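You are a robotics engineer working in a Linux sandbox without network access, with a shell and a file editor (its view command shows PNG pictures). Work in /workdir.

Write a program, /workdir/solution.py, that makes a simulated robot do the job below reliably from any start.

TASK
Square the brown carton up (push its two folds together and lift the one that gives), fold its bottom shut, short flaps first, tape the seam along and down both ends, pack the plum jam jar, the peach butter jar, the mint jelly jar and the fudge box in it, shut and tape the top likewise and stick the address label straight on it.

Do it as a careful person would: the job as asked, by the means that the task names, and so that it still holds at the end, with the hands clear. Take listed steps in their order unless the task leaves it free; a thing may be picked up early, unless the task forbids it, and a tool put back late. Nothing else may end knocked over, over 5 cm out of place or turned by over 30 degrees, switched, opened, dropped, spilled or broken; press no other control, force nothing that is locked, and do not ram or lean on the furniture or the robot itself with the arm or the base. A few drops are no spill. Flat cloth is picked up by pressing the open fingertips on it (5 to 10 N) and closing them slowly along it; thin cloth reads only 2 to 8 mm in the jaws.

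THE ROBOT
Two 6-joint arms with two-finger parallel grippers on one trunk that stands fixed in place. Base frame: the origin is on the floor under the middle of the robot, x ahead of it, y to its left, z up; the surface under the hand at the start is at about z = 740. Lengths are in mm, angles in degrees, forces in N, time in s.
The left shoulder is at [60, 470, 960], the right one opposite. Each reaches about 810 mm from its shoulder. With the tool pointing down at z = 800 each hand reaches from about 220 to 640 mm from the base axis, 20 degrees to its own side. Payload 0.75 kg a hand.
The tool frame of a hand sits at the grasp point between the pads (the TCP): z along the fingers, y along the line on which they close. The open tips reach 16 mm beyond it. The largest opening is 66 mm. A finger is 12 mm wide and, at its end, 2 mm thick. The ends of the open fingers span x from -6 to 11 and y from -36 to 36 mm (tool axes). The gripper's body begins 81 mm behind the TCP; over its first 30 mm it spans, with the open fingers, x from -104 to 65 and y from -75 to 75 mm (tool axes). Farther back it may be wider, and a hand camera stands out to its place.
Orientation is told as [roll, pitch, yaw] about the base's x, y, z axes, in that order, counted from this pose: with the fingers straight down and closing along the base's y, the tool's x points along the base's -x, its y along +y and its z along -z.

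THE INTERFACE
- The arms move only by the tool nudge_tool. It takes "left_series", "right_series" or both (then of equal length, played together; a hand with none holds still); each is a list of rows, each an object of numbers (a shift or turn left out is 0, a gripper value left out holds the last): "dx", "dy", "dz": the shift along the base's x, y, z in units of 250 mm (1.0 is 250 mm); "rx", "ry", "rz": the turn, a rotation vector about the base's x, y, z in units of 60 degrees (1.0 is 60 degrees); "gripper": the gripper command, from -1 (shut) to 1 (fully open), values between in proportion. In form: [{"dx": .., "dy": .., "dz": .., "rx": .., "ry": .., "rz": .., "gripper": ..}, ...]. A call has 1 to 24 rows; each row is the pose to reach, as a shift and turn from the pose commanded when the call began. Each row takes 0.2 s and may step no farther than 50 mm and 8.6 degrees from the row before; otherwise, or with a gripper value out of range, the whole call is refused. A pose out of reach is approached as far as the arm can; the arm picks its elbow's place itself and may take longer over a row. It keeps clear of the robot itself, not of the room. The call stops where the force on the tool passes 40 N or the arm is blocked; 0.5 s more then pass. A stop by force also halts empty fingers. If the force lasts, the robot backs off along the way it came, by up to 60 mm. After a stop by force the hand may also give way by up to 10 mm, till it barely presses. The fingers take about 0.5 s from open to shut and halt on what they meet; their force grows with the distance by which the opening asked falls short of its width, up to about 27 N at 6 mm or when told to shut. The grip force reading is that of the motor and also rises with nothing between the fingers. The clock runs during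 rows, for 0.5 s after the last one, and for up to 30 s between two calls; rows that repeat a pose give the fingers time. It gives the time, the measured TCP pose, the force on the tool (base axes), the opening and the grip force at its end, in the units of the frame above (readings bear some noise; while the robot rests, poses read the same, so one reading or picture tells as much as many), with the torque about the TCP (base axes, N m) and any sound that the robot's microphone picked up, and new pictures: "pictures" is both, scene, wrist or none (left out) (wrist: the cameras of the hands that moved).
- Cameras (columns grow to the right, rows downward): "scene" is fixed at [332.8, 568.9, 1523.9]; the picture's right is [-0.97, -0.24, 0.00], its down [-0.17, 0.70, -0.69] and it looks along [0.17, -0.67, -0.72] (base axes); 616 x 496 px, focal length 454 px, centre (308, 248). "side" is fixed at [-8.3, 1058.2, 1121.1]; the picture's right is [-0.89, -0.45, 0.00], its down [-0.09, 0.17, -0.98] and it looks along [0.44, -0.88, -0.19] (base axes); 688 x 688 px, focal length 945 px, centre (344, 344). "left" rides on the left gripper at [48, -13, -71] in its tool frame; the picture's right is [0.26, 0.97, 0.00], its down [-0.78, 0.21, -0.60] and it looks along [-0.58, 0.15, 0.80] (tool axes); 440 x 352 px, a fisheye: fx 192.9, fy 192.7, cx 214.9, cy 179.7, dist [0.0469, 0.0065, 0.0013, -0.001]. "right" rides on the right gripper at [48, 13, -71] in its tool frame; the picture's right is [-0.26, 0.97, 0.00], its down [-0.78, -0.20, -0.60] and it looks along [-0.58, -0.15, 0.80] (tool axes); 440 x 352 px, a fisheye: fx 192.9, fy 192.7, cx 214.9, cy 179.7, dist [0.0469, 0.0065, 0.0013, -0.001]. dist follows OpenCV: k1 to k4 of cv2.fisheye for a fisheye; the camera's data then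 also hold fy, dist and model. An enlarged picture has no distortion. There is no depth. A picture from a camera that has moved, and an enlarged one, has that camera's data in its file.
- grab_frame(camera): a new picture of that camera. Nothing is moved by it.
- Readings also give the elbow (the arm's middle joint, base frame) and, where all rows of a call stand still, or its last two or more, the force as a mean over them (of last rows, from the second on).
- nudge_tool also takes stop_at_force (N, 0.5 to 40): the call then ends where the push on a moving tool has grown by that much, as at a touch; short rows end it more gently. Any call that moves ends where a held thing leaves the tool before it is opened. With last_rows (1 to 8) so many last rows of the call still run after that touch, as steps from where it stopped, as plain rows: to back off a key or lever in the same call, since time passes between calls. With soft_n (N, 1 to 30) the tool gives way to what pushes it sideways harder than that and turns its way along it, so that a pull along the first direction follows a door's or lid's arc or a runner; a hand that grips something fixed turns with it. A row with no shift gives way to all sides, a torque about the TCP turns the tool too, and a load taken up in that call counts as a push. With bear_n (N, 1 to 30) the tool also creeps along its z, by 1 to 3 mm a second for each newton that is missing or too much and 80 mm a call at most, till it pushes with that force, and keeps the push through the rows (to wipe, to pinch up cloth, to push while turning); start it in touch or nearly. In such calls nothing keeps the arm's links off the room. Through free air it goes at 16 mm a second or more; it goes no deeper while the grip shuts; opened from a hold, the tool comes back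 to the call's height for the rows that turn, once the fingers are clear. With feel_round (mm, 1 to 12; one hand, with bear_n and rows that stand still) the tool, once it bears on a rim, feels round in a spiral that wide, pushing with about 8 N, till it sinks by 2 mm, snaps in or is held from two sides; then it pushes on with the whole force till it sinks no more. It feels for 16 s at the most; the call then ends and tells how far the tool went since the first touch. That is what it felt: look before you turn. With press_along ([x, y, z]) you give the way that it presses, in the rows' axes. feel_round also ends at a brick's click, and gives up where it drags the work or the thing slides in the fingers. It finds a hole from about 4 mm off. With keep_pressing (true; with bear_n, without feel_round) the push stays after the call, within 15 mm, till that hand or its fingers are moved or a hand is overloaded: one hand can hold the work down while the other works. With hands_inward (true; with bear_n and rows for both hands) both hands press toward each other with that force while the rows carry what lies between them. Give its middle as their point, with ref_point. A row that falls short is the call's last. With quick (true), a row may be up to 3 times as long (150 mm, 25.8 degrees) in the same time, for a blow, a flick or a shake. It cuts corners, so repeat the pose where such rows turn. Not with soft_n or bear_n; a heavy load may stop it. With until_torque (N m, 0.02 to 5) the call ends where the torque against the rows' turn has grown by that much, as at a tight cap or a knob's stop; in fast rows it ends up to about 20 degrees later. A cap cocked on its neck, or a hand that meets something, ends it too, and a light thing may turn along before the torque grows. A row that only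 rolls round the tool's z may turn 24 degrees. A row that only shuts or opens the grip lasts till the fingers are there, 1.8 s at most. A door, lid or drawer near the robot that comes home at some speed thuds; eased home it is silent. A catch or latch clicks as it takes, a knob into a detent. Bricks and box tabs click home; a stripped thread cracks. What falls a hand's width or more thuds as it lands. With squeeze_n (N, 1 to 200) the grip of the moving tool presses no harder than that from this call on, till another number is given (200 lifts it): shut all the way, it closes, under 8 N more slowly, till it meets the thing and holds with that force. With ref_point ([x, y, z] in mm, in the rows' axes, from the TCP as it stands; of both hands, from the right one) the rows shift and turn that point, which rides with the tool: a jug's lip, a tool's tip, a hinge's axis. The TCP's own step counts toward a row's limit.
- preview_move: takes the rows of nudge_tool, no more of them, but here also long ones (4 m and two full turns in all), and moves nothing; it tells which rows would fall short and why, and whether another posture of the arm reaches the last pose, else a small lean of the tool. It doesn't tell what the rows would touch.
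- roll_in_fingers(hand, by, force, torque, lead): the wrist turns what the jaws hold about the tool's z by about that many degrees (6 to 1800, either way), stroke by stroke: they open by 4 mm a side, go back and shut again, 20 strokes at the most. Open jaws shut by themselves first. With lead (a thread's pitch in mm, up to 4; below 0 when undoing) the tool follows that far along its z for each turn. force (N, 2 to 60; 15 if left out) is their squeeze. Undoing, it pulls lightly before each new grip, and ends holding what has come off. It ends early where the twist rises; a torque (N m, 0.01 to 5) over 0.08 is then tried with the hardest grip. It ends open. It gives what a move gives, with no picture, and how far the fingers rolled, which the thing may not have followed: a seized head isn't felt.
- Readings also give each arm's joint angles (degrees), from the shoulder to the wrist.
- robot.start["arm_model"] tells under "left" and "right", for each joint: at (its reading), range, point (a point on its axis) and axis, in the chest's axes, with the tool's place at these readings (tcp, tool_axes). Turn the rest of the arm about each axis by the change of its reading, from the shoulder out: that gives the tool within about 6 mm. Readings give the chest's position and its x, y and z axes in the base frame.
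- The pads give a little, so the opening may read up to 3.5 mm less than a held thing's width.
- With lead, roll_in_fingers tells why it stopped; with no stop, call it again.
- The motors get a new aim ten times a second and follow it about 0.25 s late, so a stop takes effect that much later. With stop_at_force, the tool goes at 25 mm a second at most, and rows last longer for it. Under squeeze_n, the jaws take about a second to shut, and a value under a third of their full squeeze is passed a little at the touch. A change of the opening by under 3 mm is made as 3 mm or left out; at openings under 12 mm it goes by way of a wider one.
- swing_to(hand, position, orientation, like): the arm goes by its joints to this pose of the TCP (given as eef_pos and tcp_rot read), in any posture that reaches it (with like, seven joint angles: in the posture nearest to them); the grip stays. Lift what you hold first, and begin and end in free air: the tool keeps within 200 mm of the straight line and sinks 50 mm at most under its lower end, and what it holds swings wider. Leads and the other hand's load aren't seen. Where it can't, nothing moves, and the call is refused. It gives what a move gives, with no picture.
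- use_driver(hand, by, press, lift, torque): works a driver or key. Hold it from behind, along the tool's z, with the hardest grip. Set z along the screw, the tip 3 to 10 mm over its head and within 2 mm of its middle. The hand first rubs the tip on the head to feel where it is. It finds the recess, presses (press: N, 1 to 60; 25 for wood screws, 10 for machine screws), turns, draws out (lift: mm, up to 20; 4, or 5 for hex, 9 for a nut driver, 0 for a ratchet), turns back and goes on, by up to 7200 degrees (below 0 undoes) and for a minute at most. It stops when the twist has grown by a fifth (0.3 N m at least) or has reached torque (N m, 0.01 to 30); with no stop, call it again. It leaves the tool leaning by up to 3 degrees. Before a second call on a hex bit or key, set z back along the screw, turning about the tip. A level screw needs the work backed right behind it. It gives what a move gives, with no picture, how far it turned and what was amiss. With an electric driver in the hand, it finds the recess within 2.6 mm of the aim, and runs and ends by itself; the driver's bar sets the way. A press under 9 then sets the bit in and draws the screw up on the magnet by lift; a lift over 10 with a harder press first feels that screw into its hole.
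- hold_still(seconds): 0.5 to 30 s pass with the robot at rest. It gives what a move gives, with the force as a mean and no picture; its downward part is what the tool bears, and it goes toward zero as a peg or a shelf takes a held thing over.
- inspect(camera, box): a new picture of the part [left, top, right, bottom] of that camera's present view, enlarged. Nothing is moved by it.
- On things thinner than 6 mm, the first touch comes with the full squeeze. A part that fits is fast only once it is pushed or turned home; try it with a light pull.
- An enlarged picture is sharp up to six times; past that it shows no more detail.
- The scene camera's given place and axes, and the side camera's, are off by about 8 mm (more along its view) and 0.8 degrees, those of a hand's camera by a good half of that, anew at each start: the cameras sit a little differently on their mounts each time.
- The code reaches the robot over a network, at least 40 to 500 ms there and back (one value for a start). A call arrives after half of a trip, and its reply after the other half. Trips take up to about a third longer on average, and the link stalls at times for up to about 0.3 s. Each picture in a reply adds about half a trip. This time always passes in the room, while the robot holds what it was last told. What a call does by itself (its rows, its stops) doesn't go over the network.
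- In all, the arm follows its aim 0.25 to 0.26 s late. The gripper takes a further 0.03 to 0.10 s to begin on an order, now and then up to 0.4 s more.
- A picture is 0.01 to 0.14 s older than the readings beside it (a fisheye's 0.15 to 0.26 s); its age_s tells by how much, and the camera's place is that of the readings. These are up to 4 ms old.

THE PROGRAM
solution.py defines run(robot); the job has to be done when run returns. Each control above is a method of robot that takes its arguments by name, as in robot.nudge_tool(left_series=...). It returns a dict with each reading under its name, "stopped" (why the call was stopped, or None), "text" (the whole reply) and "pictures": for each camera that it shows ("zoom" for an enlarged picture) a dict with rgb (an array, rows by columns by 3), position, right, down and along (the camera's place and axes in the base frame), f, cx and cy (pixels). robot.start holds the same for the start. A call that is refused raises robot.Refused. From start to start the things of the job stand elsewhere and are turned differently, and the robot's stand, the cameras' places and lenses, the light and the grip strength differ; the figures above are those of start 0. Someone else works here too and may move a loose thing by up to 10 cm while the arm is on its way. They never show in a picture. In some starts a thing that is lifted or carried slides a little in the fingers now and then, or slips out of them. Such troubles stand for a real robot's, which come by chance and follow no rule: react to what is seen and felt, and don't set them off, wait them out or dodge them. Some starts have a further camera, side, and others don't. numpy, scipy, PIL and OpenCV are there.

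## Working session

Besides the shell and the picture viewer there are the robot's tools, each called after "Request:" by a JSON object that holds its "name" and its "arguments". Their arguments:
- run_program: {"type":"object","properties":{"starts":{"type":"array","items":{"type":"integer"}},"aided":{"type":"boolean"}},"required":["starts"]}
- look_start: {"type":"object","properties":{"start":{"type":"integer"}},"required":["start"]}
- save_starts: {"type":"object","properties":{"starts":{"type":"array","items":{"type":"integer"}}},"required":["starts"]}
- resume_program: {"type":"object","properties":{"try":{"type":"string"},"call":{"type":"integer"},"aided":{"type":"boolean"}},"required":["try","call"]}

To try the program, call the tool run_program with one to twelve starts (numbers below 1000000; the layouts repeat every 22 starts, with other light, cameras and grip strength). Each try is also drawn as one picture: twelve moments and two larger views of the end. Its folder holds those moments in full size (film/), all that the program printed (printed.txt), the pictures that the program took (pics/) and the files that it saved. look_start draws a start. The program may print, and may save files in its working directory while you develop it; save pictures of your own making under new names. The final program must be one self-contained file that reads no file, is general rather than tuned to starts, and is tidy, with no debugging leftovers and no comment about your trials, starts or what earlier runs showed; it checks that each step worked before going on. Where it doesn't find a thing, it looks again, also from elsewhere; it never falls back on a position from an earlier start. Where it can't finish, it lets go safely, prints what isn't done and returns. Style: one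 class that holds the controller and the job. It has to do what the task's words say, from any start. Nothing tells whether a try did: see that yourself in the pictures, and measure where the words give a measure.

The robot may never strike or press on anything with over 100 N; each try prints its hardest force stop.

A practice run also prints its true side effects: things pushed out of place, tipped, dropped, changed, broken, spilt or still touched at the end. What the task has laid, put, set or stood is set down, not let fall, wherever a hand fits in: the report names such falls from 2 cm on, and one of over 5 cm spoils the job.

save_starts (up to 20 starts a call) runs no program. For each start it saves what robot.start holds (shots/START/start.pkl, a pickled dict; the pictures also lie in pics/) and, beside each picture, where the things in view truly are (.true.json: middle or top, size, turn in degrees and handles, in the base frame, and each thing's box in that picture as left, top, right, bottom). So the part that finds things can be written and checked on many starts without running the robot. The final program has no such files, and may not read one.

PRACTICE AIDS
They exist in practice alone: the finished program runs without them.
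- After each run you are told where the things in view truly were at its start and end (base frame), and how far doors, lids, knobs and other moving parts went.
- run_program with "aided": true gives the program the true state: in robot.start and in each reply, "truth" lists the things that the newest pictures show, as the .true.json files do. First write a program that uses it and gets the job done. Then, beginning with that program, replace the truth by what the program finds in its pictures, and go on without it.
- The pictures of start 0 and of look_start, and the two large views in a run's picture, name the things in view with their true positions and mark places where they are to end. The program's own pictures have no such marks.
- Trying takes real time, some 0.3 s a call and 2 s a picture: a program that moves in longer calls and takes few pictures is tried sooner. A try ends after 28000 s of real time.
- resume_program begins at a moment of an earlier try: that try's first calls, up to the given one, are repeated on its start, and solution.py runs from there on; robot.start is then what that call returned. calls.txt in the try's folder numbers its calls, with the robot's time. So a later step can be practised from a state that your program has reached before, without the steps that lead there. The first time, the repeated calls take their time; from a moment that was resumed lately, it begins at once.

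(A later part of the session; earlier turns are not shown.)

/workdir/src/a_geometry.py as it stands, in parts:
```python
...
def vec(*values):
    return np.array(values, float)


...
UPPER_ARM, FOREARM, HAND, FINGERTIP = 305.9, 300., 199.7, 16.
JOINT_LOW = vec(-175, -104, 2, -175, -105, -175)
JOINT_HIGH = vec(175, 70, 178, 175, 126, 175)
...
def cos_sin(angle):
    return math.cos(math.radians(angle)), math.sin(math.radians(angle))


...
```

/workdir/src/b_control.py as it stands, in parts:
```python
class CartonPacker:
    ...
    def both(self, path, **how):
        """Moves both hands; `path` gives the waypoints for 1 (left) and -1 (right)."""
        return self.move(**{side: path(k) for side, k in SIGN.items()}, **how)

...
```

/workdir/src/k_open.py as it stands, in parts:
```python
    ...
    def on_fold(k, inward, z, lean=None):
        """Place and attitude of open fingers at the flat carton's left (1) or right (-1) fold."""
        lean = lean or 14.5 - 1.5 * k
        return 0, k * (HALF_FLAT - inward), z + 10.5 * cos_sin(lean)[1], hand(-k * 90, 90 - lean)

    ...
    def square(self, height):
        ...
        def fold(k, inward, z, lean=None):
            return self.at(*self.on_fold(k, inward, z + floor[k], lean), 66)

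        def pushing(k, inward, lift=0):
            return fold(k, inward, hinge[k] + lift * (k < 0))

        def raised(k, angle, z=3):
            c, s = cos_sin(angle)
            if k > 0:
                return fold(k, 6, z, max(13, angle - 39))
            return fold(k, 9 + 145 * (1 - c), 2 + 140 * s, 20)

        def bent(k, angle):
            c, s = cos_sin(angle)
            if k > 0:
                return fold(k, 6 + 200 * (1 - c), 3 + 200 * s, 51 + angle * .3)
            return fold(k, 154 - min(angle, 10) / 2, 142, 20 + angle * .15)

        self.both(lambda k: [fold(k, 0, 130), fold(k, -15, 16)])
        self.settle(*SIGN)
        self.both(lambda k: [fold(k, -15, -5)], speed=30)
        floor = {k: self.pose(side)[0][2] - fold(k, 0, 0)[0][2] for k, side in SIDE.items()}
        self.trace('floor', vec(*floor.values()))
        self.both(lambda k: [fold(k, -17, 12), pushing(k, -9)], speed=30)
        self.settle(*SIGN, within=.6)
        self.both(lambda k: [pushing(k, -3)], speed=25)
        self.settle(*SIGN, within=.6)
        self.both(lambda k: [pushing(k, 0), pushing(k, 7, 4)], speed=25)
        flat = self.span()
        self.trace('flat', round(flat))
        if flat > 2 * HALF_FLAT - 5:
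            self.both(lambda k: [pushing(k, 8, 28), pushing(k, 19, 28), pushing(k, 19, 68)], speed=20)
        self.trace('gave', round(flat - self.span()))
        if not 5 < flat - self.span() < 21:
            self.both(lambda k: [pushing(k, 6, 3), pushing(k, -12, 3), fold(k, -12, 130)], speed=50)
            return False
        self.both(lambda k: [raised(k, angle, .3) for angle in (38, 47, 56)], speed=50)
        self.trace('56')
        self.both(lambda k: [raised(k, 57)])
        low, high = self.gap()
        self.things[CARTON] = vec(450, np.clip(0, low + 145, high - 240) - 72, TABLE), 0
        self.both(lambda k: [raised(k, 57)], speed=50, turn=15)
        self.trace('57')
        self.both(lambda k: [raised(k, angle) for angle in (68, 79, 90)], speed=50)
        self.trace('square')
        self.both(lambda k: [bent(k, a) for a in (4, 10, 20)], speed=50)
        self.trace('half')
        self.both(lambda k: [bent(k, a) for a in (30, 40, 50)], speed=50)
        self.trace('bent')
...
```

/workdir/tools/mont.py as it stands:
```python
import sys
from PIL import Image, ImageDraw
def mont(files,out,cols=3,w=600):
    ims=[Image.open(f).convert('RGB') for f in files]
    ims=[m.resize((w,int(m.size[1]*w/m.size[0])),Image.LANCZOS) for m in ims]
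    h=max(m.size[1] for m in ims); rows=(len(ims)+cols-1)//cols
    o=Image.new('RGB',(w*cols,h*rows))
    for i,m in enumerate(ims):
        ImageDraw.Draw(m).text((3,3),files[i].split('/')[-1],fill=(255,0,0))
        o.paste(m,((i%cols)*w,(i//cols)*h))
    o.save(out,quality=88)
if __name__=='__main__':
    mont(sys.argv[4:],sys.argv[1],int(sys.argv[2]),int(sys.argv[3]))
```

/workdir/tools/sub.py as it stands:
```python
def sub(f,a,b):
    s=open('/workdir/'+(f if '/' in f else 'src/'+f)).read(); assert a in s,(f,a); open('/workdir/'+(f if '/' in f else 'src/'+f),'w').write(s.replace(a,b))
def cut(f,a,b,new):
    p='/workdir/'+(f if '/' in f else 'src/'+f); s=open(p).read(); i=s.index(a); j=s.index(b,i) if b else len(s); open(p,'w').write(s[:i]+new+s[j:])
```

```bash
cd /workdir; ./lg 77 2 open 150 | grep -v '^picked\|^in \|^down ' | cut -c1-130 | head -150
```

```text
== open 90
C flat [465. 10. 740.] 0.0 tilt 0 bbf=0 bw=178 fbf=0 lbf=0 ltf=0 lw=2 rbf=-0 rtf=-0 rw=2
room -8 [450. 24. 740.] -10 | l e[0 -1 0] F[-2 2 -1] o66 | r e[0 0 1] F[-2 -3 -3] o66
dragged | l e[3 -5 14] F[5 -5 4] o0 | r e[11 0 14] F[7 2 3] o0
C flat [455.7 22.3 740. ] -5.0 tilt 0 bbf=0 bw=178 fbf=0 lbf=0 ltf=0 lw=2 rtf=-0
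room 0 [450. 24. 740.] -10 | l e[-2 1 -1] F[2 -2 0] o66 | r e[-1 -2 1] F[2 3 -1] o66
dragged | l e[5 -4 14] F[1 0 8] o0 | r e[10 0 14] F[9 3 4] o0
C flat [454. 23.7 740. ] -8.0 tilt 0 bbf=0 bw=178 fbf=0 lbf=0 ltf=0 lw=2 rtf=-0
room 8 [450. 24. 740.] -10 | l e[-1 1 0] F[2 -3 0] o66 | r e[-1 -2 0] F[2 4 1] o66
dragged | l e[6 -1 14] F[4 1 8] o0 | r e[10 1 14] F[8 2 6] o0
C flat [452.5 23.1 740. ] -10.0 tilt 0 bbf=0 btf=0 bw=178 fbf=0 lbf=0 lw=2 rtf=-0
room 14 [450. 24. 740.] -10 | l e[-1 1 0] F[2 -3 0] o66 | r e[-1 -1 0] F[2 2 1] o66
floor [0.5 -1.3] | l e[0 1 5] F[-10 6 14] o66 | r e[1 0 4] F[-10 -8 12] o66
flat 350 C [452. 21.] -11.0 t0 w2 | l e[3 8 0] F[-3 9 6] o66 | r e[1 -7 -3] F[-5 -10 0] o66
gave 6 C [454. 19.] -10.0 t2 w24 | l e[8 19 0] F[-2 15 7] o66 | r e[1 -6 -3] F[-1 -5 -2] o66
56 C [453. 20.] -10.0 t1 w59 | l e[5 8 1] F[8 2 -1] o66 | r e[4 -5 5] F[-4 -10 6] o66
57 C [448. -72.] -1.0 t0 w59 | l e[4 13 -2] F[-5 14 7] o66 | r e[3 -2 5] F[3 -2 4] o66
square C [445. -78.] -1.0 t2 w97 | l e[1 5 -3] F[1 3 2] o66 | r e[1 -1 4] F[-3 -4 4] o66
half C [443. -85.] 0.0 t20 w114 | l e[-4 4 -11] F[1 -1 -5] o66 | r e[0 -1 3] F[5 3 2] o66
bent C [451. -107.] 0.0 t48 w135 | l e[6 14 -14] F[-1 13 -4] o66 | r e[7 -14 0] F[5 -9 4] o66
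C tube [444. -8. 740.] 0.0 tilt 0 bbf=0 btf=0 bw=100.3 fbf=0.1 lbf=0 ltf=0 lw=79.7 rbf=-0 rw=79.7
== stand 200
pinched | l e[3 2 0] F[-2 8 5] o2 | r e[1 1 -1] F[0 -2 4] o2
stood | l e[0 0 3] F[9 -9 5] o2 | r e[2 -2 3] F[7 4 3] o2
C standing [398.5 -7. 911. ] -90.0 tilt 90 bbf=0 fbf=0.5 ftf=1.5 lbf=-0.3 ltf=0 lw=89.2 rbf=0.8 rtf=0 rw=89.2
! crease_short_flaps:815 ['stopped in row 3 (left hand): the held thing left the tool; the commanded pose is now the measured one'
! crease_short_flaps:815 ['stopped in row 3 (left hand): the held thing left the tool; the commanded pose is now the measured one'
creased | l e[0 0 0] F[0 -1 2] o8 | r e[0 0 0] F[0 0 4] o7
C standing [407.5 -8.7 911. ] -89.0 tilt 90 bbf=0 fbf=0.5 ftf=0.9 lbf=98.4 ltf=0 lw=87.3 rbf=98.7 rtf=0 rw=87.3
== bottom 248
pinched C [410. -8.] -90.0 t90 | l e[0 0 1] F[-4 3 2] o2 | r e[-2 -2 -1] F[2 2 0] o66
turned C [400. -6.] -11.0 t90 | l e[1 2 1] F[0 5 2] o2 | r e[-2 -3 -1] F[2 2 1] o66
C standing [400.2 -5.9 911. ] -11.0 tilt 90 bbf=0.4 btf=-0.3 bw=92.7 fbf=0.5 lbf=97.1 ltf=0 lw=87.3 rbf=97.2 rw=87.3
right C [402. -4.] -10.0 t90 | l e[2 3 1] F[1 5 2] o2 | r e[3 2 8] F[1 -2 8] o0
rolled C [402. -4.] -10.0 t90 | l e[2 3 0] F[0 -2 0] o2 | r e[4 1 8] F[-1 -1 11] o0
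hold C [402. -5.] -10.0 t90 | l e[2 -4 18] F[2 0 11] o0 | r e[1 1 0] F[2 3 0] o50
C inverted [401.9 -4.6 911. ] -10.0 tilt 90 bbf=84.4 bw=92.7 fbf=90.5 ftf=2.1 lbf=95.3 ltf=0 lw=87.3 rbf=91.2 rw=87.3
== tape1 296
(138, 40, 84) t0.14 e [2. 0. -10.] F-5
grip [50. -3.5 -6.6] [1.5 -6.4 -0.3]
(132, -45, 84) t0.09 e [2. -1. -10.] F-3
! roll:1202 ['heard: rip']
(110, -45, 84, 22) t-1.13 e [12. -7. 3.] F-3
! roll:1202 ['heard: rip']
(110, -8, 84, 22) t-0.93 e [11. -8. 3.] F-8
(116, -8, 84) t0.15 e [-0. -1. 3.] F-6
grip [42.1 -3.6 -7. ] [-1.3 -6.7 -0.8]
(90, 24, 88) t0.09 e [-0. -0. 4.] F-4
! roll:1202 ['heard: rip']
(72, -8, 88) t0.07 e [-1. -3. 21.] F2
(55, -9, 88) t0.08 e [0. -4. 22.] F1
! tape_seam:1220 ['heard: rip']
! roll:1202 ['heard: rip, rip']
(-20, -9, 86) t0.05 e [-1. -3. 21.] F2
! roll:1202 ['heard: rip, rip']
(-75, -9, 84) t0.06 e [1. -3. 20.] F1
! roll:1202 ['heard: rip']
(-128, -4, 78) t0.14 e [1. -1. 6.] F-5
(-128, -14, 40) t0.32 e [3. -1. 4.] F-2
grip [40.2 -2. -1.6] [-0.7 -5.6 -0.1]
(-128, -14, 40) t0.34 e [3. -0. 3.] F-5
! roll:1202 ['heard: rip']
(-108, -14, 40, -20) t1.15 e [-6. -1. 0.] F-2
! roll:1202 ['heard: rip']
(-108, -50, 40, -20) t1.01 e [-10. -1. 1.] F-1
! roll:1202 ['heard: rip']
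(-108, -50, 47, -20) t1.04 e [-12. -0. 1.] F-8
! roll:1202 ['heard: snap']
(-108, -50, 54, -20) t0.90 e [-12. -0. 2.] F-8
(-150, 50, 48) t0.21 e [-2. -0. -2.] F-8
(0, 120, 45) t0.26 e [-2. -1. -3.] F-5
C inverted [411.4 -7.2 911. ] -8.0 tilt 90 bbf=90.1 btf=0.7 bw=92.6 fbf=90.4 ftf=1.4 lbf=92.6 ltf=0 lw=87.4 rbf=90.6
== flip 398
! flip to (array([400., -5., 0.]), -10) 0.0 | l e[1 -1 3] F[0 1 -1] o66 | r e[-1 0 2] F[0 0 -1] o66
squeezed C [417. -8.] -9.0 t90 | l e[9 10 -3] F[-3 14 2] o66 | r e[4 -7 -2] F[-7 -14 3] o66
turned 0.3 C [290. -57.] 76.0 t91 | l e[16 8 0] F[3 9 2] o66 | r e[6 -6 -4] F[-2 -10 1] o66
set down C [289. -57.] 76.0 t91 | l e[19 8 7] F[1 17 10] o66 | r e[4 -6 -1] F[-7 -16 9] o65
C lying [409.4 -11.8 946. ] -10.856413348062247 tilt 93 bbf=90.1 btf=0.7 bw=92.6 fbf=90.4 ftf=1.1 lbf=91.3 rbf=90.4 rtf=0 rw=87.4
squeezed C [414. -14.] -12.445103196731907 t91 | l e[10 9 3] F[-3 12 4] o66 | r e[3 -7 -2] F[-7 -15 4] o66
turned 3.3 C [447. -17.] -9.716685817785105 t91 | l e[9 9 -3] F[2 14 1] o66 | r e[8 -9 -7] F[0 -14 1] o66
set down C [447. -18.] -9.651833466804248 t90 | l e[8 8 3] F[-4 21 9] o66 | r e[7 -9 -6] F[-4 -22 5] o66
== pack 449
C open [412.8 -12.4 840. ] -13.0 tilt 90 btf=0.7 bw=92.6 fbf=90.3 ftf=1.1 ltf=0.7 rbf=90.1 rtf=0 rw=87.4
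C open [412.5 -17.1 840. ] -12.0 tilt 90 btf=0.7 bw=92.6 fbf=90.3 ftf=0.7 ltf=0.7 rbf=90 rtf=0 rw=87.4 plum[-42 -37 -60]
! blocked ['left'] | l e[8 1 24] F[-6 0 10] o66 | r e[0 -2 0] F[2 3 0] o66
MOVED peach butter jar [664. 446. 773.] [649. 401. 773.]
C open [415.8 -21.4 840. ] -13.0 tilt 90 btf=0.7 bw=92.6 fbf=90.3 ftf=0.4 ltf=-1.4 rbf=90 rtf=0 rw=87.4 plum[-45 -38 -60] peac[45 
C open [415.8 -21.4 840. ] -13.0 tilt 90 btf=0.7 bw=92.6 fbf=90.3 ftf=0.4 ltf=-1.4 rbf=89.9 rtf=0 rw=87.4 plum[-45 -38 -60] peac[4
turned 4.0 | l e[0 -1 2] F[0 0 0] o66 | r e[-2 -1 -3] F[-3 0 2] o45
MOVED fudge box [712. -365. 760.] [691. -374. 760.]
turned 15.0 | l e[-1 -1 2] F[0 0 1] o66 | r e[-2 1 -5] F[3 0 3] o44
== top 648
C open [416. -24.7 840. ] -14.0 tilt 90 btf=0.7 bw=92.6 fbf=90.2 ftf=-1.5 ltf=-1.4 rbf=89.9 rtf=0 rw=87.4 plum[-45 -37 -60] peac[4
near C [426. -28.] -17.0 t90 | l e[0 -5 11] F[-3 1 13] o0 | r e[6 -2 4] F[-3 -6 1] o66
far C [426. -28.] -17.0 t90 | l e[-1 -4 10] F[-2 1 11] o0 | r e[3 0 5] F[-5 -7 4] o66
both C [426. -28.] -17.0 t90 | l e[1 -1 -1] F[2 -5 -1] o0 | r e[4 0 4] F[-2 -5 3] o66
left C [426. -28.] -17.0 t90 | l e[4 0 11] F[0 0 7] o0 | r e[4 1 4] F[-2 -3 3] o66
right C [426. -27.] -17.0 t90 | l e[3 -1 10] F[0 0 10] o0 | r e[4 3 8] F[3 4 6] o0
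hold C [426. -28.] -17.0 t90 | l e[1 -3 17] F[-2 2 12] o0 | r e[1 1 -1] F[3 2 -2] o50
C shut [425.8 -27.8 840. ] -17.0 tilt 90 bbf=90 btf=84.5 bw=92.6 fbf=90 ftf=90.3 lbf=89.7 ltf=90 rtf=90 rw=87.4 plum[-46 -37 -60] 
== tape2 699
(138, 40, 84) t0.16 e [3. -1. -8.] F-4
grip [52.2 -3.3 -4. ] [1.1 -2.1 -0. ]
(132, -45, 84) t0.08 e [4. -1. -6.] F-2
! roll:1202 ['heard: rip']
(110, -45, 84, 22) t-0.99 e [8. -5. 5.] F-6
! roll:1202 ['heard: rip']
(110, -8, 84, 22) t-0.88 e [7. -5. 3.] F-7
(116, -8, 84) t0.07 e [3. -2. 5.] F-2
grip [44.5 -2.8 -3.8] [-0.7 -4.4 -0.3]
(90, 24, 88) t0.06 e [1. -1. 2.] F-5
(72, -8, 88) t-0.57 e [10. -5. 21.] F5
(55, -9, 88) t-0.70 e [10. -6. 22.] F0
! tape_seam:1220 ['heard: rip']
! roll:1202 ['heard: rip, rip']
(-20, -9, 86) t0.05 e [3. -1. 22.] F1
! roll:1202 ['heard: rip, rip']
(-75, -9, 84) t0.08 e [4. -1. 21.] F3
! roll:1202 ['heard: rip']
(-128, -4, 78) t0.11 e [2. 0. 5.] F-6
(-128, -14, 40) t0.30 e [4. 0. 4.] F-3
grip [41.7 -3.3 1.6] [-0.9 -2.3 0.4]
(-128, -14, 40) t0.28 e [2. 1. 4.] F-6
! roll:1202 ['heard: rip']
(-108, -14, 40, -20) t1.34 e [-11. -1. -1.] F-1
! roll:1202 ['heard: rip, snap, rip']
(-108, -50, 40, -20) t1.29 e [-12. -1. 0.] F-0
! roll:1202 ['heard: snap']
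(-108, -50, 47, -20) t1.13 e [-14. -1. -1.] F-8
(-150, 50, 48) t0.27 e [-0. -1. -2.] F-9
(0, 120, 45) t0.26 e [0. -1. -4.] F-4
C shut [425.8 -27.8 840. ] -17.0 tilt 90 btf=89.9 bw=92.6 fbf=90 ftf=90 ltf=89.7 rtf=89.7 rw=87.4 plum[-46 -37 -60] peac[46 -36 -6
== label 802
label -70 | l e[1 1 4] F[-1 2 3] o0 | r e[0 1 4] F[0 1 -2] o66
pressed | l e[1 -2 2] F[-1 2 -2] o0 | r e[2 3 10] F[-1 -2 9] o50
C shut [422.3 -26. 840. ] -15.0 tilt 90 btf=89.9 bw=92.6 fbf=90 ftf=89.9 ltf=89.7 rtf=89.7 rw=87.4 plum[-45 -38 -60] peac[48 -38 -
```

View /workdir/runs/077_start2/film.png

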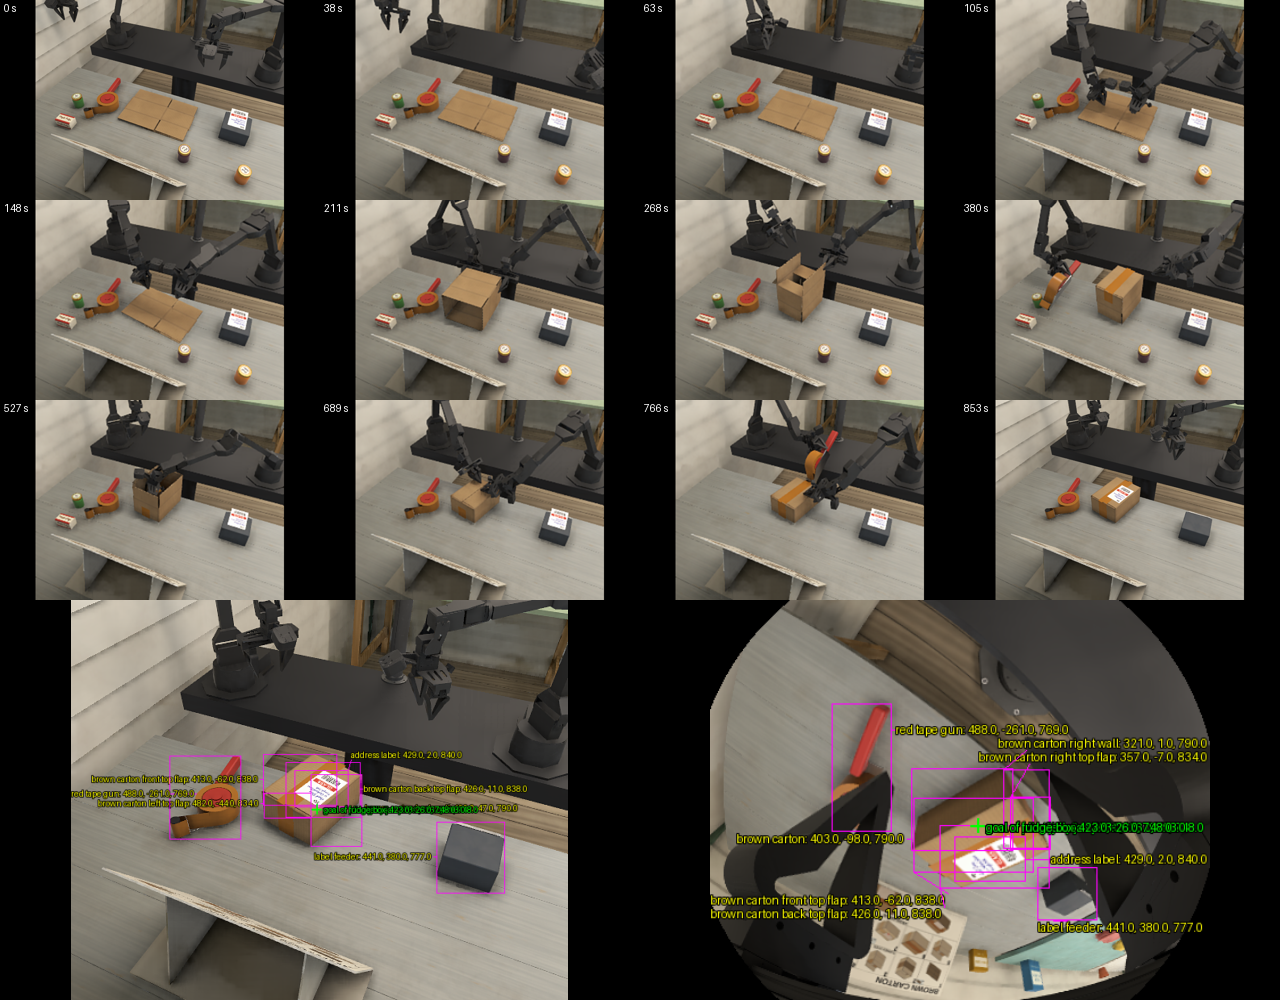

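```bash
cd /workdir && ls runs/077_start2/film; for s in 7 14 0 5 9; do echo "--- $s"; ./lg 77 $s open 150 | sed '/^== stand/,$d' | grep -v '^dragged' | sed 's/ tilt.*//; s/^\(room[^|]*\)|.*/\1/' | cut -c1-130; done
```

```text
00_0s.png
01_38s.png
02_63s.png
03_105s.png
04_148s.png
05_211s.png
06_268s.png
07_380s.png
08_527s.png
09_689s.png
10_766s.png
11_853s.png
--- 7
== open 160
C flat [440.5 -34.9 740. ] -10.0
room -8 [450. 0. 740.] -10 
C flat [447.5 -2.9 740. ] -10.0
room 15 [450. 0. 740.] -10 
floor [-0.8 -1. ] | l e[-1 0 4] F[-10 8 10] o66 | r e[2 1 4] F[-5 -6 10] o66
flat 349 C [448. 2.] -10.0 t0 w2 | l e[3 7 0] F[-4 8 4] o66 | r e[1 -8 -4] F[-5 -8 0] o66
gave 31 C [446. -19.] -9.0 t0 w2 | l e[2 -1 1] F[-3 3 4] o66 | r e[0 -2 -5] F[0 1 -4] o66
C flat [444.5 -20.9 740. ] -10.0
room -2 [450. 0. 740.] -10 
C flat [451.5 -2.9 740. ] -10.0
room 15 [450. 0. 740.] -10 
floor [-0.4 -0.4] | l e[2 0 5] F[-5 3 8] o66 | r e[2 3 5] F[-7 -7 9] o66
flat 333 C [450. -7.] -10.0 t0 w2 | l e[0 -1 0] F[-5 3 3] o66 | r e[1 1 2] F[-2 -3 2] o66
gave 0 C [450. -7.] -10.0 t0 w2 | l e[0 -1 0] F[-5 3 3] o66 | r e[1 1 2] F[-2 -3 2] o66
C flat [450.5 -7.9 740. ] -10.0
room 10 [450. 0. 740.] -10 
floor [-0.3 -1.3] | l e[0 0 5] F[-13 10 12] o65 | r e[0 3 4] F[-6 -6 9] o66
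flat 349 C [452. -2.] -10.0 t0 w2 | l e[5 8 0] F[-3 9 5] o66 | r e[0 -7 -2] F[-5 -10 2] o66
gave 5 C [455. -3.] -9.0 t2 w22 | l e[11 19 -1] F[-5 15 8] o66 | r e[2 -6 -4] F[-2 -6 -3] o66
C flat [452.5 -1.9 740. ] -10.0
room 16 [450. 0. 740.] -10 
floor [0.4 -0.8] | l e[2 0 5] F[-6 5 11] o66 | r e[0 -1 4] F[-12 -10 16] o66
flat 349 C [456. 4.] -10.0 t0 w5 | l e[4 8 0] F[-5 9 2] o66 | r e[1 -7 -3] F[-5 -8 2] o66
gave 11 C [457. -4.] -10.0 t0 w31 | l e[8 13 0] F[-3 10 4] o66 | r e[2 -7 -6] F[-1 -5 -2] o66
56 C [457. 4.] -10.0 t0 w60 | l e[5 8 0] F[7 5 1] o66 | r e[3 -4 2] F[-4 -8 3] o66
57 C [454. -70.] 0.0 t0 w63 | l e[3 6 -4] F[-3 7 2] o66 | r e[0 -2 -3] F[6 0 1] o66
square C [450. -64.] 0.0 t26 w64 | l e[0 0 -2] F[1 0 0] o66 | r e[0 -1 -1] F[-4 -5 0] o66
half C [453. -72.] 1.0 t20 w69 | l e[0 8 -13] F[4 5 -6] o66 | r e[3 -8 -2] F[3 -4 2] o66
bent C [479. -101.] -1.0 t1 w87 | l e[30 45 -28] F[-1 33 -9] o66 | r e[28 -43 -3] F[7 -27 6] o66
C tube [325. 60. 740.] 31.0
FAILED Unfinished('not squared') ['open_carton:1299', 'find_carton:1447']
--- 14
== open 155
C flat [453.7 45.6 740. ] 110.0
room 38 [430. -59.8 740. ] 52.0 
C flat [439.8 -59.3 740. ] 66.0
room 58 [430. -59.8 740. ] 8.0 
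C flat [439. -63.8 740. ] 22.0
room -1 [450. -48. 740.] -10 
C flat [453.5 -47. 740. ] -2.0
room -1 [450. -48. 740.] -10 
C flat [451.2 -50.5 740. ] -7.0
room 4 [450. -48. 740.] -10 
C flat [451.7 -48.1 740. ] -9.0
room 14 [450. -48. 740.] -10 
floor [1.3 1.4] | l e[-1 0 6] F[-9 7 9] o65 | r e[1 -1 6] F[-9 -6 15] o66
flat 351 C [453. -43.] -8.0 t0 w2 | l e[6 9 0] F[-5 10 3] o66 | r e[1 -7 -1] F[-5 -9 1] o66
gave 31 C [449. -63.] -9.0 t0 w2 | l e[0 1 0] F[-4 4 1] o66 | r e[-1 0 -2] F[-1 -1 -4] o66
C flat [448.7 -64.1 740. ] -9.0
room 3 [450. -48. 740.] -10 
C flat [449.7 -49.1 740. ] -9.0
room 12 [450. -48. 740.] -10 
floor [1. 1.] | l e[1 1 6] F[-10 8 10] o65 | r e[-1 1 6] F[-11 -7 16] o65
flat 351 C [451. -45.] -9.0 t0 w2 | l e[5 8 0] F[-5 8 3] o66 | r e[0 -7 -3] F[-4 -7 0] o66
gave 4 C [454. -46.] -8.0 t4 w20 | l e[11 19 0] F[-5 15 6] o66 | r e[1 -8 -3] F[-1 -8 -2] o66
C flat [451.7 -44.1 740. ] -9.0
room 15 [450. -48. 740.] -10 
floor [1.4 1.5] | l e[1 -2 6] F[-7 6 11] o66 | r e[2 -1 6] F[-11 -9 22] o66
flat 350 C [456. -39.] -8.0 t0 w5 | l e[6 9 -1] F[-5 12 5] o66 | r e[2 -6 -2] F[-6 -10 1] o66
gave 6 C [457. -42.] -9.0 t3 w24 | l e[13 18 -1] F[-4 13 5] o66 | r e[2 -6 -3] F[-1 -7 -2] o66
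56 C [455. -40.] -8.0 t0 w60 | l e[7 8 -1] F[9 -1 -2] o66 | r e[3 -4 1] F[-6 -9 4] o66
57 C [449. -132.] 0.0 t0 w65 | l e[4 6 -3] F[-6 8 2] o66 | r e[-1 0 0] F[5 0 0] o66
square C [447. -127.] 0.0 t25 w66 | l e[2 2 -1] F[1 0 0] o66 | r e[-1 -2 0] F[-4 -4 1] o66
half C [451. -134.] 1.0 t21 w67 | l e[4 8 -13] F[4 4 -8] o66 | r e[4 -8 1] F[5 -5 2] o66
bent C [471. -166.] 0.0 t2 w87 | l e[33 41 -34] F[-4 36 -4] o66 | r e[24 -44 -5] F[5 -30 2] o66
C tube [436. -10. 740.] 0.0
FAILED Unfinished('not squared') ['open_carton:1299', 'find_carton:1447']
--- 0
== open 125
C flat [460.7 -10.7 740. ] 11.0
room -1 [375. -8. 740.] 5 
C flat [376.5 -7.6 740. ] 6.0
room 13 [375. -8. 740.] 5 
floor [-1.3 0.3] | l e[3 1 4] F[-8 10 15] o64 | r e[-1 -3 5] F[-12 -10 16] o64
flat 350 C [378. -8.] 6.0 t0 w2 | l e[2 8 0] F[-4 13 8] o66 | r e[2 -8 -3] F[0 -10 -3] o66
gave 10 C [381. -14.] 6.0 t0 w29 | l e[6 14 -1] F[-5 21 12] o65 | r e[4 -8 -4] F[2 -9 -1] o66
56 C [379. -10.] 7.0 t1 w60 | l e[4 5 -1] F[5 2 0] o66 | r e[7 -6 6] F[-2 -11 9] o66
57 C [447. -91.] -1.0 t0 w59 | l e[2 12 -3] F[-10 17 6] o65 | r e[4 -2 4] F[-5 -7 5] o66
square C [445. -99.] 0.0 t2 w98 | l e[0 3 -3] F[2 0 -2] o66 | r e[2 0 3] F[-3 -5 3] o65
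half C [444. -103.] 0.0 t21 w115 | l e[-1 3 -8] F[2 -1 -4] o66 | r e[1 3 2] F[5 3 3] o66
bent C [452. -123.] -1.0 t51 w135 | l e[7 12 -11] F[-5 15 -1] o66 | r e[10 -13 0] F[6 -9 3] o66
C tube [445. -25. 740.] 0.0
--- 5
== open 113
C flat [465. 110. 740.] 0.0
room -8 [420. 128. 740.] 0 
C flat [423.3 125. 740. ] 1.0
room 12 [420. 128. 740.] 0 
floor [2.4 1.2] | l e[2 1 7] F[-15 7 27] o66 | r e[1 0 6] F[-9 -8 11] o65
flat 350 C [423. 126.] 1.0 t0 w2 | l e[2 6 0] F[-5 10 8] o66 | r e[2 -10 -4] F[-5 -13 2] o66
gave 9 C [424. 119.] 1.0 t0 w27 | l e[3 12 0] F[-6 16 8] o66 | r e[7 -12 -7] F[0 -7 -2] o66
56 C [426. 123.] 2.0 t1 w60 | l e[2 4 0] F[1 6 1] o66 | r e[9 -8 6] F[-5 -13 6] o66
57 C [449. -22.] 0.0 t0 w58 | l e[2 10 -3] F[-4 11 4] o66 | r e[4 -6 4] F[6 -1 3] o66
square C [447. -27.] 0.0 t2 w97 | l e[1 3 -4] F[2 3 1] o66 | r e[3 -3 4] F[-5 -7 3] o66
half C [445. -35.] 0.0 t21 w115 | l e[-3 -1 -8] F[4 -1 -3] o66 | r e[2 -2 3] F[6 4 3] o66
bent C [453. -53.] 0.0 t50 w135 | l e[4 11 -13] F[-2 13 -3] o66 | r e[10 -16 1] F[5 -9 5] o66
C tube [445. 42. 740.] 0.0
--- 9
== open 123
C flat [412. -58.3 740. ] 8.0
room -8 [390. 0. 740.] 0 
C flat [392.3 0. 740. ] 1.0
room 17 [390. 0. 740.] 0 
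floor [-0.8 -0.2] | l e[0 2 4] F[-10 10 15] o64 | r e[0 -1 5] F[-8 -9 18] o66
flat 350 C [392. -5.] 1.0 t0 w3 | l e[3 7 0] F[-3 13 9] o66 | r e[3 -9 -2] F[-4 -13 0] o66
gave 9 C [392. -10.] 1.0 t0 w28 | l e[7 15 0] F[-6 20 13] o66 | r e[3 -8 -5] F[-1 -8 -2] o66
56 C [392. -8.] 1.0 t1 w60 | l e[5 4 0] F[4 5 4] o65 | r e[8 -7 7] F[-4 -12 10] o66
57 C [445. -94.] -1.0 t0 w60 | l e[5 10 -2] F[-7 15 7] o66 | r e[4 -4 6] F[-4 -6 6] o66
square C [443. -100.] -1.0 t2 w97 | l e[3 2 -2] F[1 1 2] o66 | r e[3 -4 4] F[-4 -4 3] o66
half C [443. -105.] 0.0 t21 w115 | l e[1 2 -7] F[4 -1 -5] o66 | r e[1 0 3] F[4 3 2] o66
bent C [451. -124.] 0.0 t50 w135 | l e[9 12 -10] F[-2 14 -2] o66 | r e[10 -14 1] F[5 -10 0] o66
C tube [444. -28. 740.] 0.0
```

```bash
cd /workdir && ls runs/077_start7/pics | grep zoom.png | tail -8; python3 tools/mont.py view/a.jpg 4 440 $(ls runs/077_start7/pics/*zoom.png | tail -6 | head -4) $(ls runs/077_start9/pics/*zoom.png | sed -n 2,5p)
```

```text
222_zoom.png
244_zoom.png
246_zoom.png
249_zoom.png
252_zoom.png
254_zoom.png
256_zoom.png
258_zoom.png
```

View /workdir/view/a.jpg

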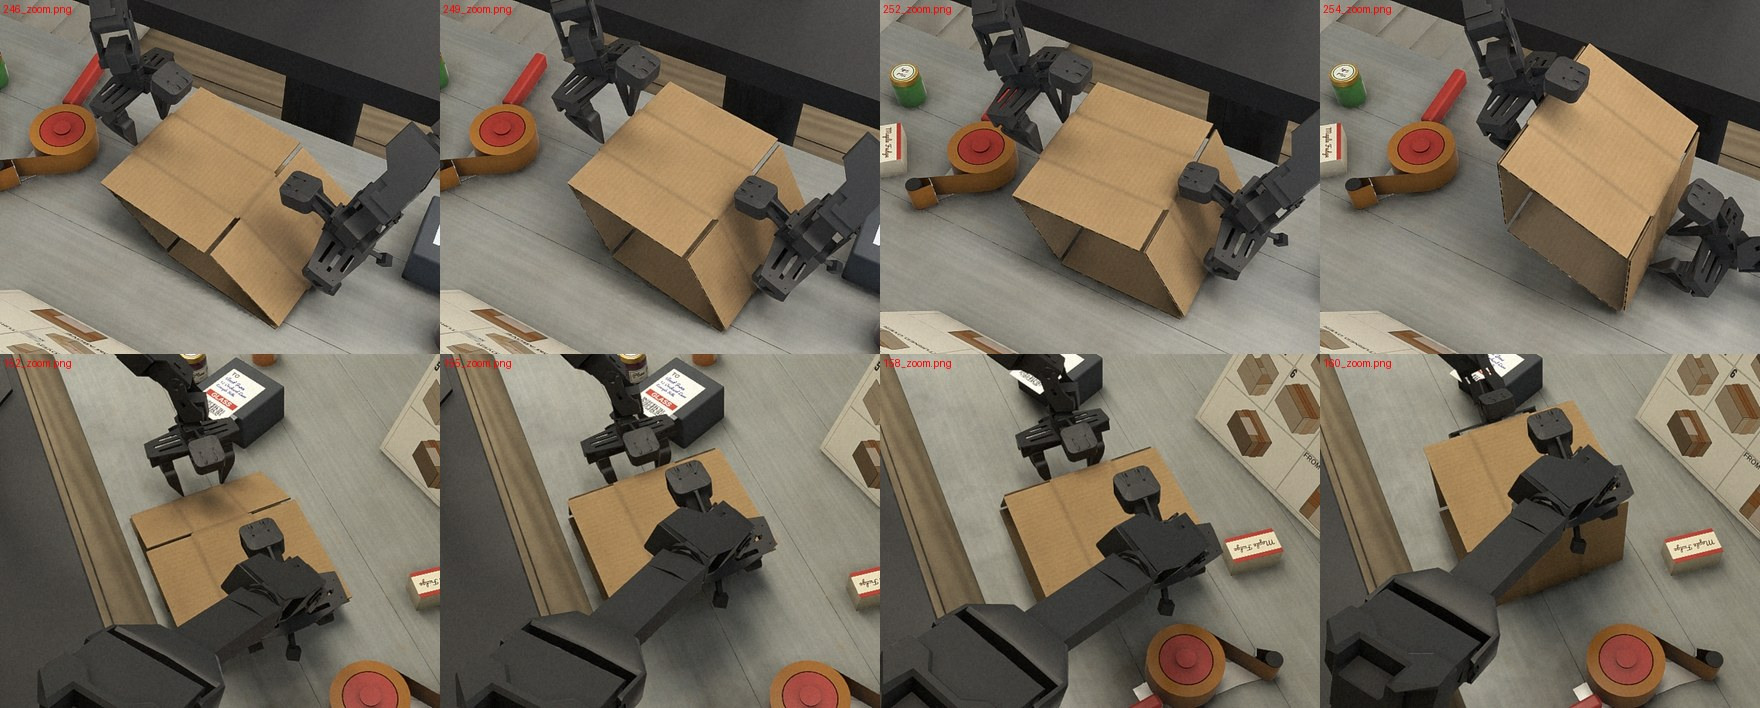

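```bash
cd /workdir && cat > /tmp/e.py <<'E'
exec(open('/workdir/tools/sub.py').read())
sub('k_open.py','lean = lean or 14.5 - 1.5 * k','lean = 14.5 - 1.5 * k if lean is None else lean')
cut('k_open.py','        def raised(k','        self.both(lambda k: [fold(k, 0, 130)','''        def over_fold(inward, z, lean, depth=14):
            c, s = cos_sin(FINGER_TAPER - lean)
            return fold(-1, inward - depth * s, z - depth * c, lean)

        def raised(k, angle, z=3):
            c, s = cos_sin(angle)
            if k > 0:
                return fold(k, 6, z, max(13, angle - 39))
            return over_fold(9 + 145 * (1 - c), 4 + 145 * s, np.interp(angle, (38, 56, 90), (6, -3, -10)),
                             min(14, angle - 32))

        def bent(k, angle):
            c, s = cos_sin(angle)
            if k > 0:
                return fold(k, 6 + 200 * (1 - c), 3 + 200 * s, 51 + angle * .3)
            return over_fold(154 - min(angle, 10) / 2, 149, angle * .48 - 10)

''')
sub('k_open.py','pushing(k, 7, 4)]','pushing(k, 9, 4)]')
sub('k_open.py','pushing(k, 8, 28)','pushing(k, 10, 28)')
sub('k_open.py','if not 5 < flat','if not 3 < flat')
sub('k_open.py','vec(450, np.clip','vec(445, np.clip')
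sub('a_geometry.py','JOINT_LOW =','FINGER_TAPER = 18\nJOINT_LOW =')
E
python3 /tmp/e.py; for s in 0 5 9; do echo "--- $s"; ./lg 77 $s bottom 150 | sed '/^== flip/,$d' | sed 's/! roll:1202 //; s/heard: //' | cut -c1-130; done
```

```text
--- 0
== bottom 263
pinched C [392. 3.] -90.0 t90 | l e[2 -1 -3] F[-4 2 1] o2 | r e[-1 -3 0] F[1 1 0] o66
turned C [393. -6.] -10.0 t90 | l e[0 -2 -2] F[0 4 1] o2 | r e[-2 -2 1] F[2 2 0] o66
C standing [392.9 -5.6 911. ] -10.0 tilt 90 bbf=-0.3 btf=-0.4 bw=92.7 fbf=1.3 lbf=88.5 ltf=0 lw=87.3 rbf=89.9 rw=87.3
right C [399. 1.] -9.0 t90 | l e[4 2 -4] F[2 5 0] o2 | r e[4 1 9] F[-2 -3 11] o0
rolled C [397. 3.] -8.0 t90 | l e[5 6 -4] F[3 0 -2] o2 | r e[3 1 9] F[-2 -3 14] o0
hold C [397. 2.] -8.0 t90 | l e[2 -2 14] F[2 0 10] o0 | r e[2 2 -3] F[3 3 1] o50
C inverted [397.4 1.8 911. ] -8.0 tilt 90 bbf=83.9 bw=90.7 fbf=90.3 ftf=1.6 lbf=90 ltf=0 lw=89.3 rbf=90 rw=89.3
== tape1 317
(138, 40, 84) t0.10 e [-1. 3. -11.] F-5
grip [49.1 -1. -7.2] [2.1 -5.4 0.4]
(132, -45, 84) t0.09 e [-1. 3. -10.] F-2
! blocked ['right'] | l e[2 -3 15] F[2 0 11] o0 | r e[1 3 -10] F[-8 -3 -4] o22
(110, -45, 84, 22) t-0.93 e [11. -2. -30.] F-6
['rip']
(110, -8, 84, 22) t-0.83 e [10. -3. -18.] F-7
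(116, -8, 84) t0.15 e [-1. 3. -18.] F-5
grip [44.9 -0.8 -8. ] [-1. -9.9 -0.3]
(90, 24, 88) t-0.49 e [6. 0. -15.] F-4
(72, -8, 88) t-0.69 e [6. -7. 16.] F6
(55, -9, 88) t-0.83 e [6. -6. 17.] F5
['snap']
(-20, -9, 86) t-0.51 e [9. -2. -14.] F-5
(-75, -9, 84) t-0.66 e [10. -2. -13.] F-5
(-128, -4, 78) t0.14 e [-1. 2. -12.] F-5
(-128, -14, 40) t0.31 e [-2. -0. -10.] F-1
grip [37.3 0.4 -10.1] [0.3 -9.4 0.4]
(-128, -14, 40) t0.30 e [-2. -2. -14.] F-8
(-108, -14, 40, -20) t0.39 e [-2. 1. 6.] F-1
(-108, -50, 40, -20) t0.24 e [-2. 2. 8.] F-0
(-108, -50, 47, -20) t-0.00 e [-2. 1. 7.] F-5
(-108, -50, 54, -20) t0.11 e [-4. 1. 11.] F-3
(-108, -50, 60, -20) t0.10 e [-7. 1. 15.] F-2
(-150, 50, 48) t0.26 e [-2. 0. 4.] F-7
(0, 120, 45) t0.32 e [-1. -0. 5.] F-6
C inverted [303.5 130.5 911. ] -25.0 tilt 90 bbf=49.5 btf=1.9 bw=92.7 fbf=53.2 lbf=89.7 ltf=0 lw=87.3 rbf=90 rw=87.3
--- 5
== bottom 235
pinched C [393. 18.] -86.0 t90 | l e[3 -2 0] F[-2 1 0] o2 | r e[0 0 0] F[0 1 0] o66
turned C [396. 19.] -10.0 t90 | l e[1 0 -1] F[0 5 4] o2 | r e[0 0 0] F[0 0 0] o66
C standing [395.9 19.4 911. ] -10.0 tilt 90 bbf=-0.1 btf=-0.1 bw=92.7 fbf=0.7 lbf=90.8 ltf=-0 lw=87.3 rbf=89.3 rw=87.3
right C [397. 24.] -9.0 t90 | l e[1 1 0] F[0 5 4] o2 | r e[4 2 10] F[-2 -3 10] o0
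rolled C [398. 25.] -9.0 t90 | l e[1 1 -1] F[1 0 0] o2 | r e[3 3 10] F[-2 -3 11] o0
hold C [398. 24.] -9.0 t90 | l e[2 -4 18] F[1 -1 13] o0 | r e[1 4 1] F[2 4 0] o50
C inverted [397.7 23.6 911. ] -9.0 tilt 90 bbf=84.9 bw=92.2 fbf=90.4 ftf=0.8 lbf=90.8 ltf=-0 lw=87.8 rbf=90.4 rw=87.8
== tape1 285
(138, 40, 84) t0.14 e [2. 0. -8.] F-6
grip [45.5 4.2 -2.6] [4. -3.4 -0.1]
(132, -45, 84) t-0.68 e [10. -6. -3.] F-2
(110, -45, 84, 22) t-1.23 e [0. -0. -0.] F-6
(110, -8, 84, 22) t-1.02 e [-1. 1. -7.] F-8
(116, -8, 84) t-0.05 e [-8. 4. -3.] F-5
grip [36. 4.3 -4.8] [0. -7.5 -2.1]
(90, 24, 88) t0.07 e [-12. 6. -5.] F-3
(72, -8, 88) t0.22 e [-13. 3. 19.] F4
(55, -9, 88) t0.18 e [-13. 2. 20.] F4
(-20, -9, 86) t0.19 e [-11. 2. 19.] F4
(-75, -9, 84) t0.18 e [-11. 0. 18.] F3
(-128, -4, 78) t-0.10 e [-10. -0. -1.] F-4
(-128, -14, 40) t0.35 e [-7. -2. -3.] F-2
grip [40.9 3.5 -6.3] [0.1 -9.1 0. ]
(-128, -14, 40) t0.27 e [-8. -3. -3.] F-4
(-108, -14, 40, -20) t0.41 e [1. 1. 0.] F-2
(-108, -50, 40, -20) t0.04 e [-1. 1. 6.] F0
(-108, -50, 47, -20) t-0.14 e [-3. 1. 7.] F-5
(-108, -50, 54, -20) t-0.31 e [-4. 1. 12.] F-3
(-108, -50, 60, -20) t-0.28 e [-7. 1. 19.] F0
(-150, 50, 48) t0.19 e [-2. 0. -4.] F-7
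! singular right
(0, 120, 45) t0.28 e [-1. -0. -2.] F-3
C inverted [382.9 -0.9 911. ] -40.0 tilt 90 bbf=45.4 bw=92.7 fbf=47.3 ftf=6.1 lbf=92.2 ltf=1.3 lw=87.3 rbf=89.1 rw=87.3
--- 9
== bottom 247
pinched C [404. -8.] -88.0 t90 | l e[0 0 1] F[-5 2 2] o2 | r e[-1 -1 -1] F[0 0 -1] o66
turned C [400. -6.] -11.0 t90 | l e[1 3 1] F[0 4 2] o2 | r e[0 -1 -1] F[0 0 0] o66
C standing [398.9 -5.6 911. ] -10.0 tilt 90 bbf=-0.1 btf=-0.1 bw=92.7 fbf=1.3 lbf=93.1 ltf=-0 lw=87.3 rbf=94.8 rw=87.3
right C [403. -2.] -10.0 t90 | l e[2 4 0] F[1 6 1] o3 | r e[3 1 9] F[-1 -4 13] o0
rolled C [403. -2.] -10.0 t90 | l e[3 4 -1] F[1 -1 0] o2 | r e[4 1 8] F[-1 -3 14] o0
hold C [403. -3.] -10.0 t90 | l e[2 -4 16] F[1 -1 11] o0 | r e[2 2 -4] F[3 4 0] o50
C inverted [402.9 -2.6 911. ] -10.0 tilt 90 bbf=83.7 bw=92.7 fbf=90.3 ftf=1.3 lbf=90.9 ltf=-0 lw=87.3 rbf=90.3 rw=87.3
== tape1 298
(138, 40, 84) t0.12 e [1. 0. -10.] F-5
grip [48.6 -3.9 -8.9] [-0.6 -24.3 -0.1]
(132, -45, 84) t0.17 e [-0. -2. -9.] F-5
['rip']
(110, -45, 84, 22) t-0.99 e [10. -5. 1.] F-5
(110, -8, 84, 22) t-0.73 e [10. -4. -1.] F-5
(116, -8, 84) t0.20 e [1. 3. -5.] F-3
grip [40.6 -1.8 -11.5] [2. -26. -1.]
(90, 24, 88) t0.09 e [-1. 4. -2.] F1
['snap, rip']
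(72, -8, 88) t0.14 e [-0. -1. 22.] F6
['rip']
(55, -9, 88) t0.13 e [0. -1. 23.] F6
['rip, rip']
(-20, -9, 86) t0.15 e [0. 1. 21.] F4
['rip, rip']
(-75, -9, 84) t0.07 e [1. 1. 21.] F5
['rip, rip']
(-128, -4, 78) t0.20 e [-2. 4. -1.] F-3
! limit right [69.6 2.3 104.3 -177.6 -7. 152.8]
! singular right
['right hand out of reach, approached as far as the arm can: row 6 (row 6: joint 4 at its end (1 is at the shoul']
(-128, -14, 40) t0.26 e [90. 2. 39.] F-4
grip [40.1 -3.6 -7.5] [-1.1 -23. 0.7]
(-128, -14, 40) t0.19 e [87. 1. 60.] F-4
! singular right
! settle:384 ['right hand out of reach, approached as far as the arm can: row 10 (row 10: joint 4 at its end (1 is at the sho', 's
! blocked ['right'] | l e[4 -3 16] F[0 0 12] o0 | r e[87 -51 -6] F[-5 -4 -6] o22
(-108, -14, 40, -20) t0.54 e [85. -33. -25.] F-2
(-108, -50, 40, -20) t0.45 e [82. -34. -11.] F1
(-108, -50, 47, -20) t0.33 e [85. -36. 12.] F-5
(-108, -50, 54, -20) t0.35 e [86. -36. 13.] F-4
(-108, -50, 60, -20) t0.10 e [91. -37. 16.] F-4
(-150, 50, 48) t-0.04 e [100. -36. -9.] F-7
['right hand out of reach, approached as far as the arm can: row 5 (row 5: joint 5 at its end (1 is at the shoul']
(0, 120, 45) t-0.08 e [42. -44. -23.] F-9
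! singular right
! put_gun_back:1188 ['right hand out of reach, approached as far as the arm can: row 3 (row 3: joint 4 at its end (1 is at the sho
! settle:384 ['right hand out of reach, approached as far as the arm can: row 1 (row 1: joint 4 at its end (1 is at the shoul']
! limit right [-11.9 7.8 160.2 -31.2 -18.6 -174.5]
! blocked ['right'] | l e[-3 2 2] F[2 -2 -1] o0 | r e[150 170 88] F[-8 -8 26] o26
! singular right
! singular right
! singular right
C inverted [429.1 21.4 911. ] 3.0 tilt 90 bbf=90.3 btf=0.9 bw=92.6 fbf=90.3 ftf=0.7 lbf=90 ltf=-0 lw=87.4 rbf=90.1
```

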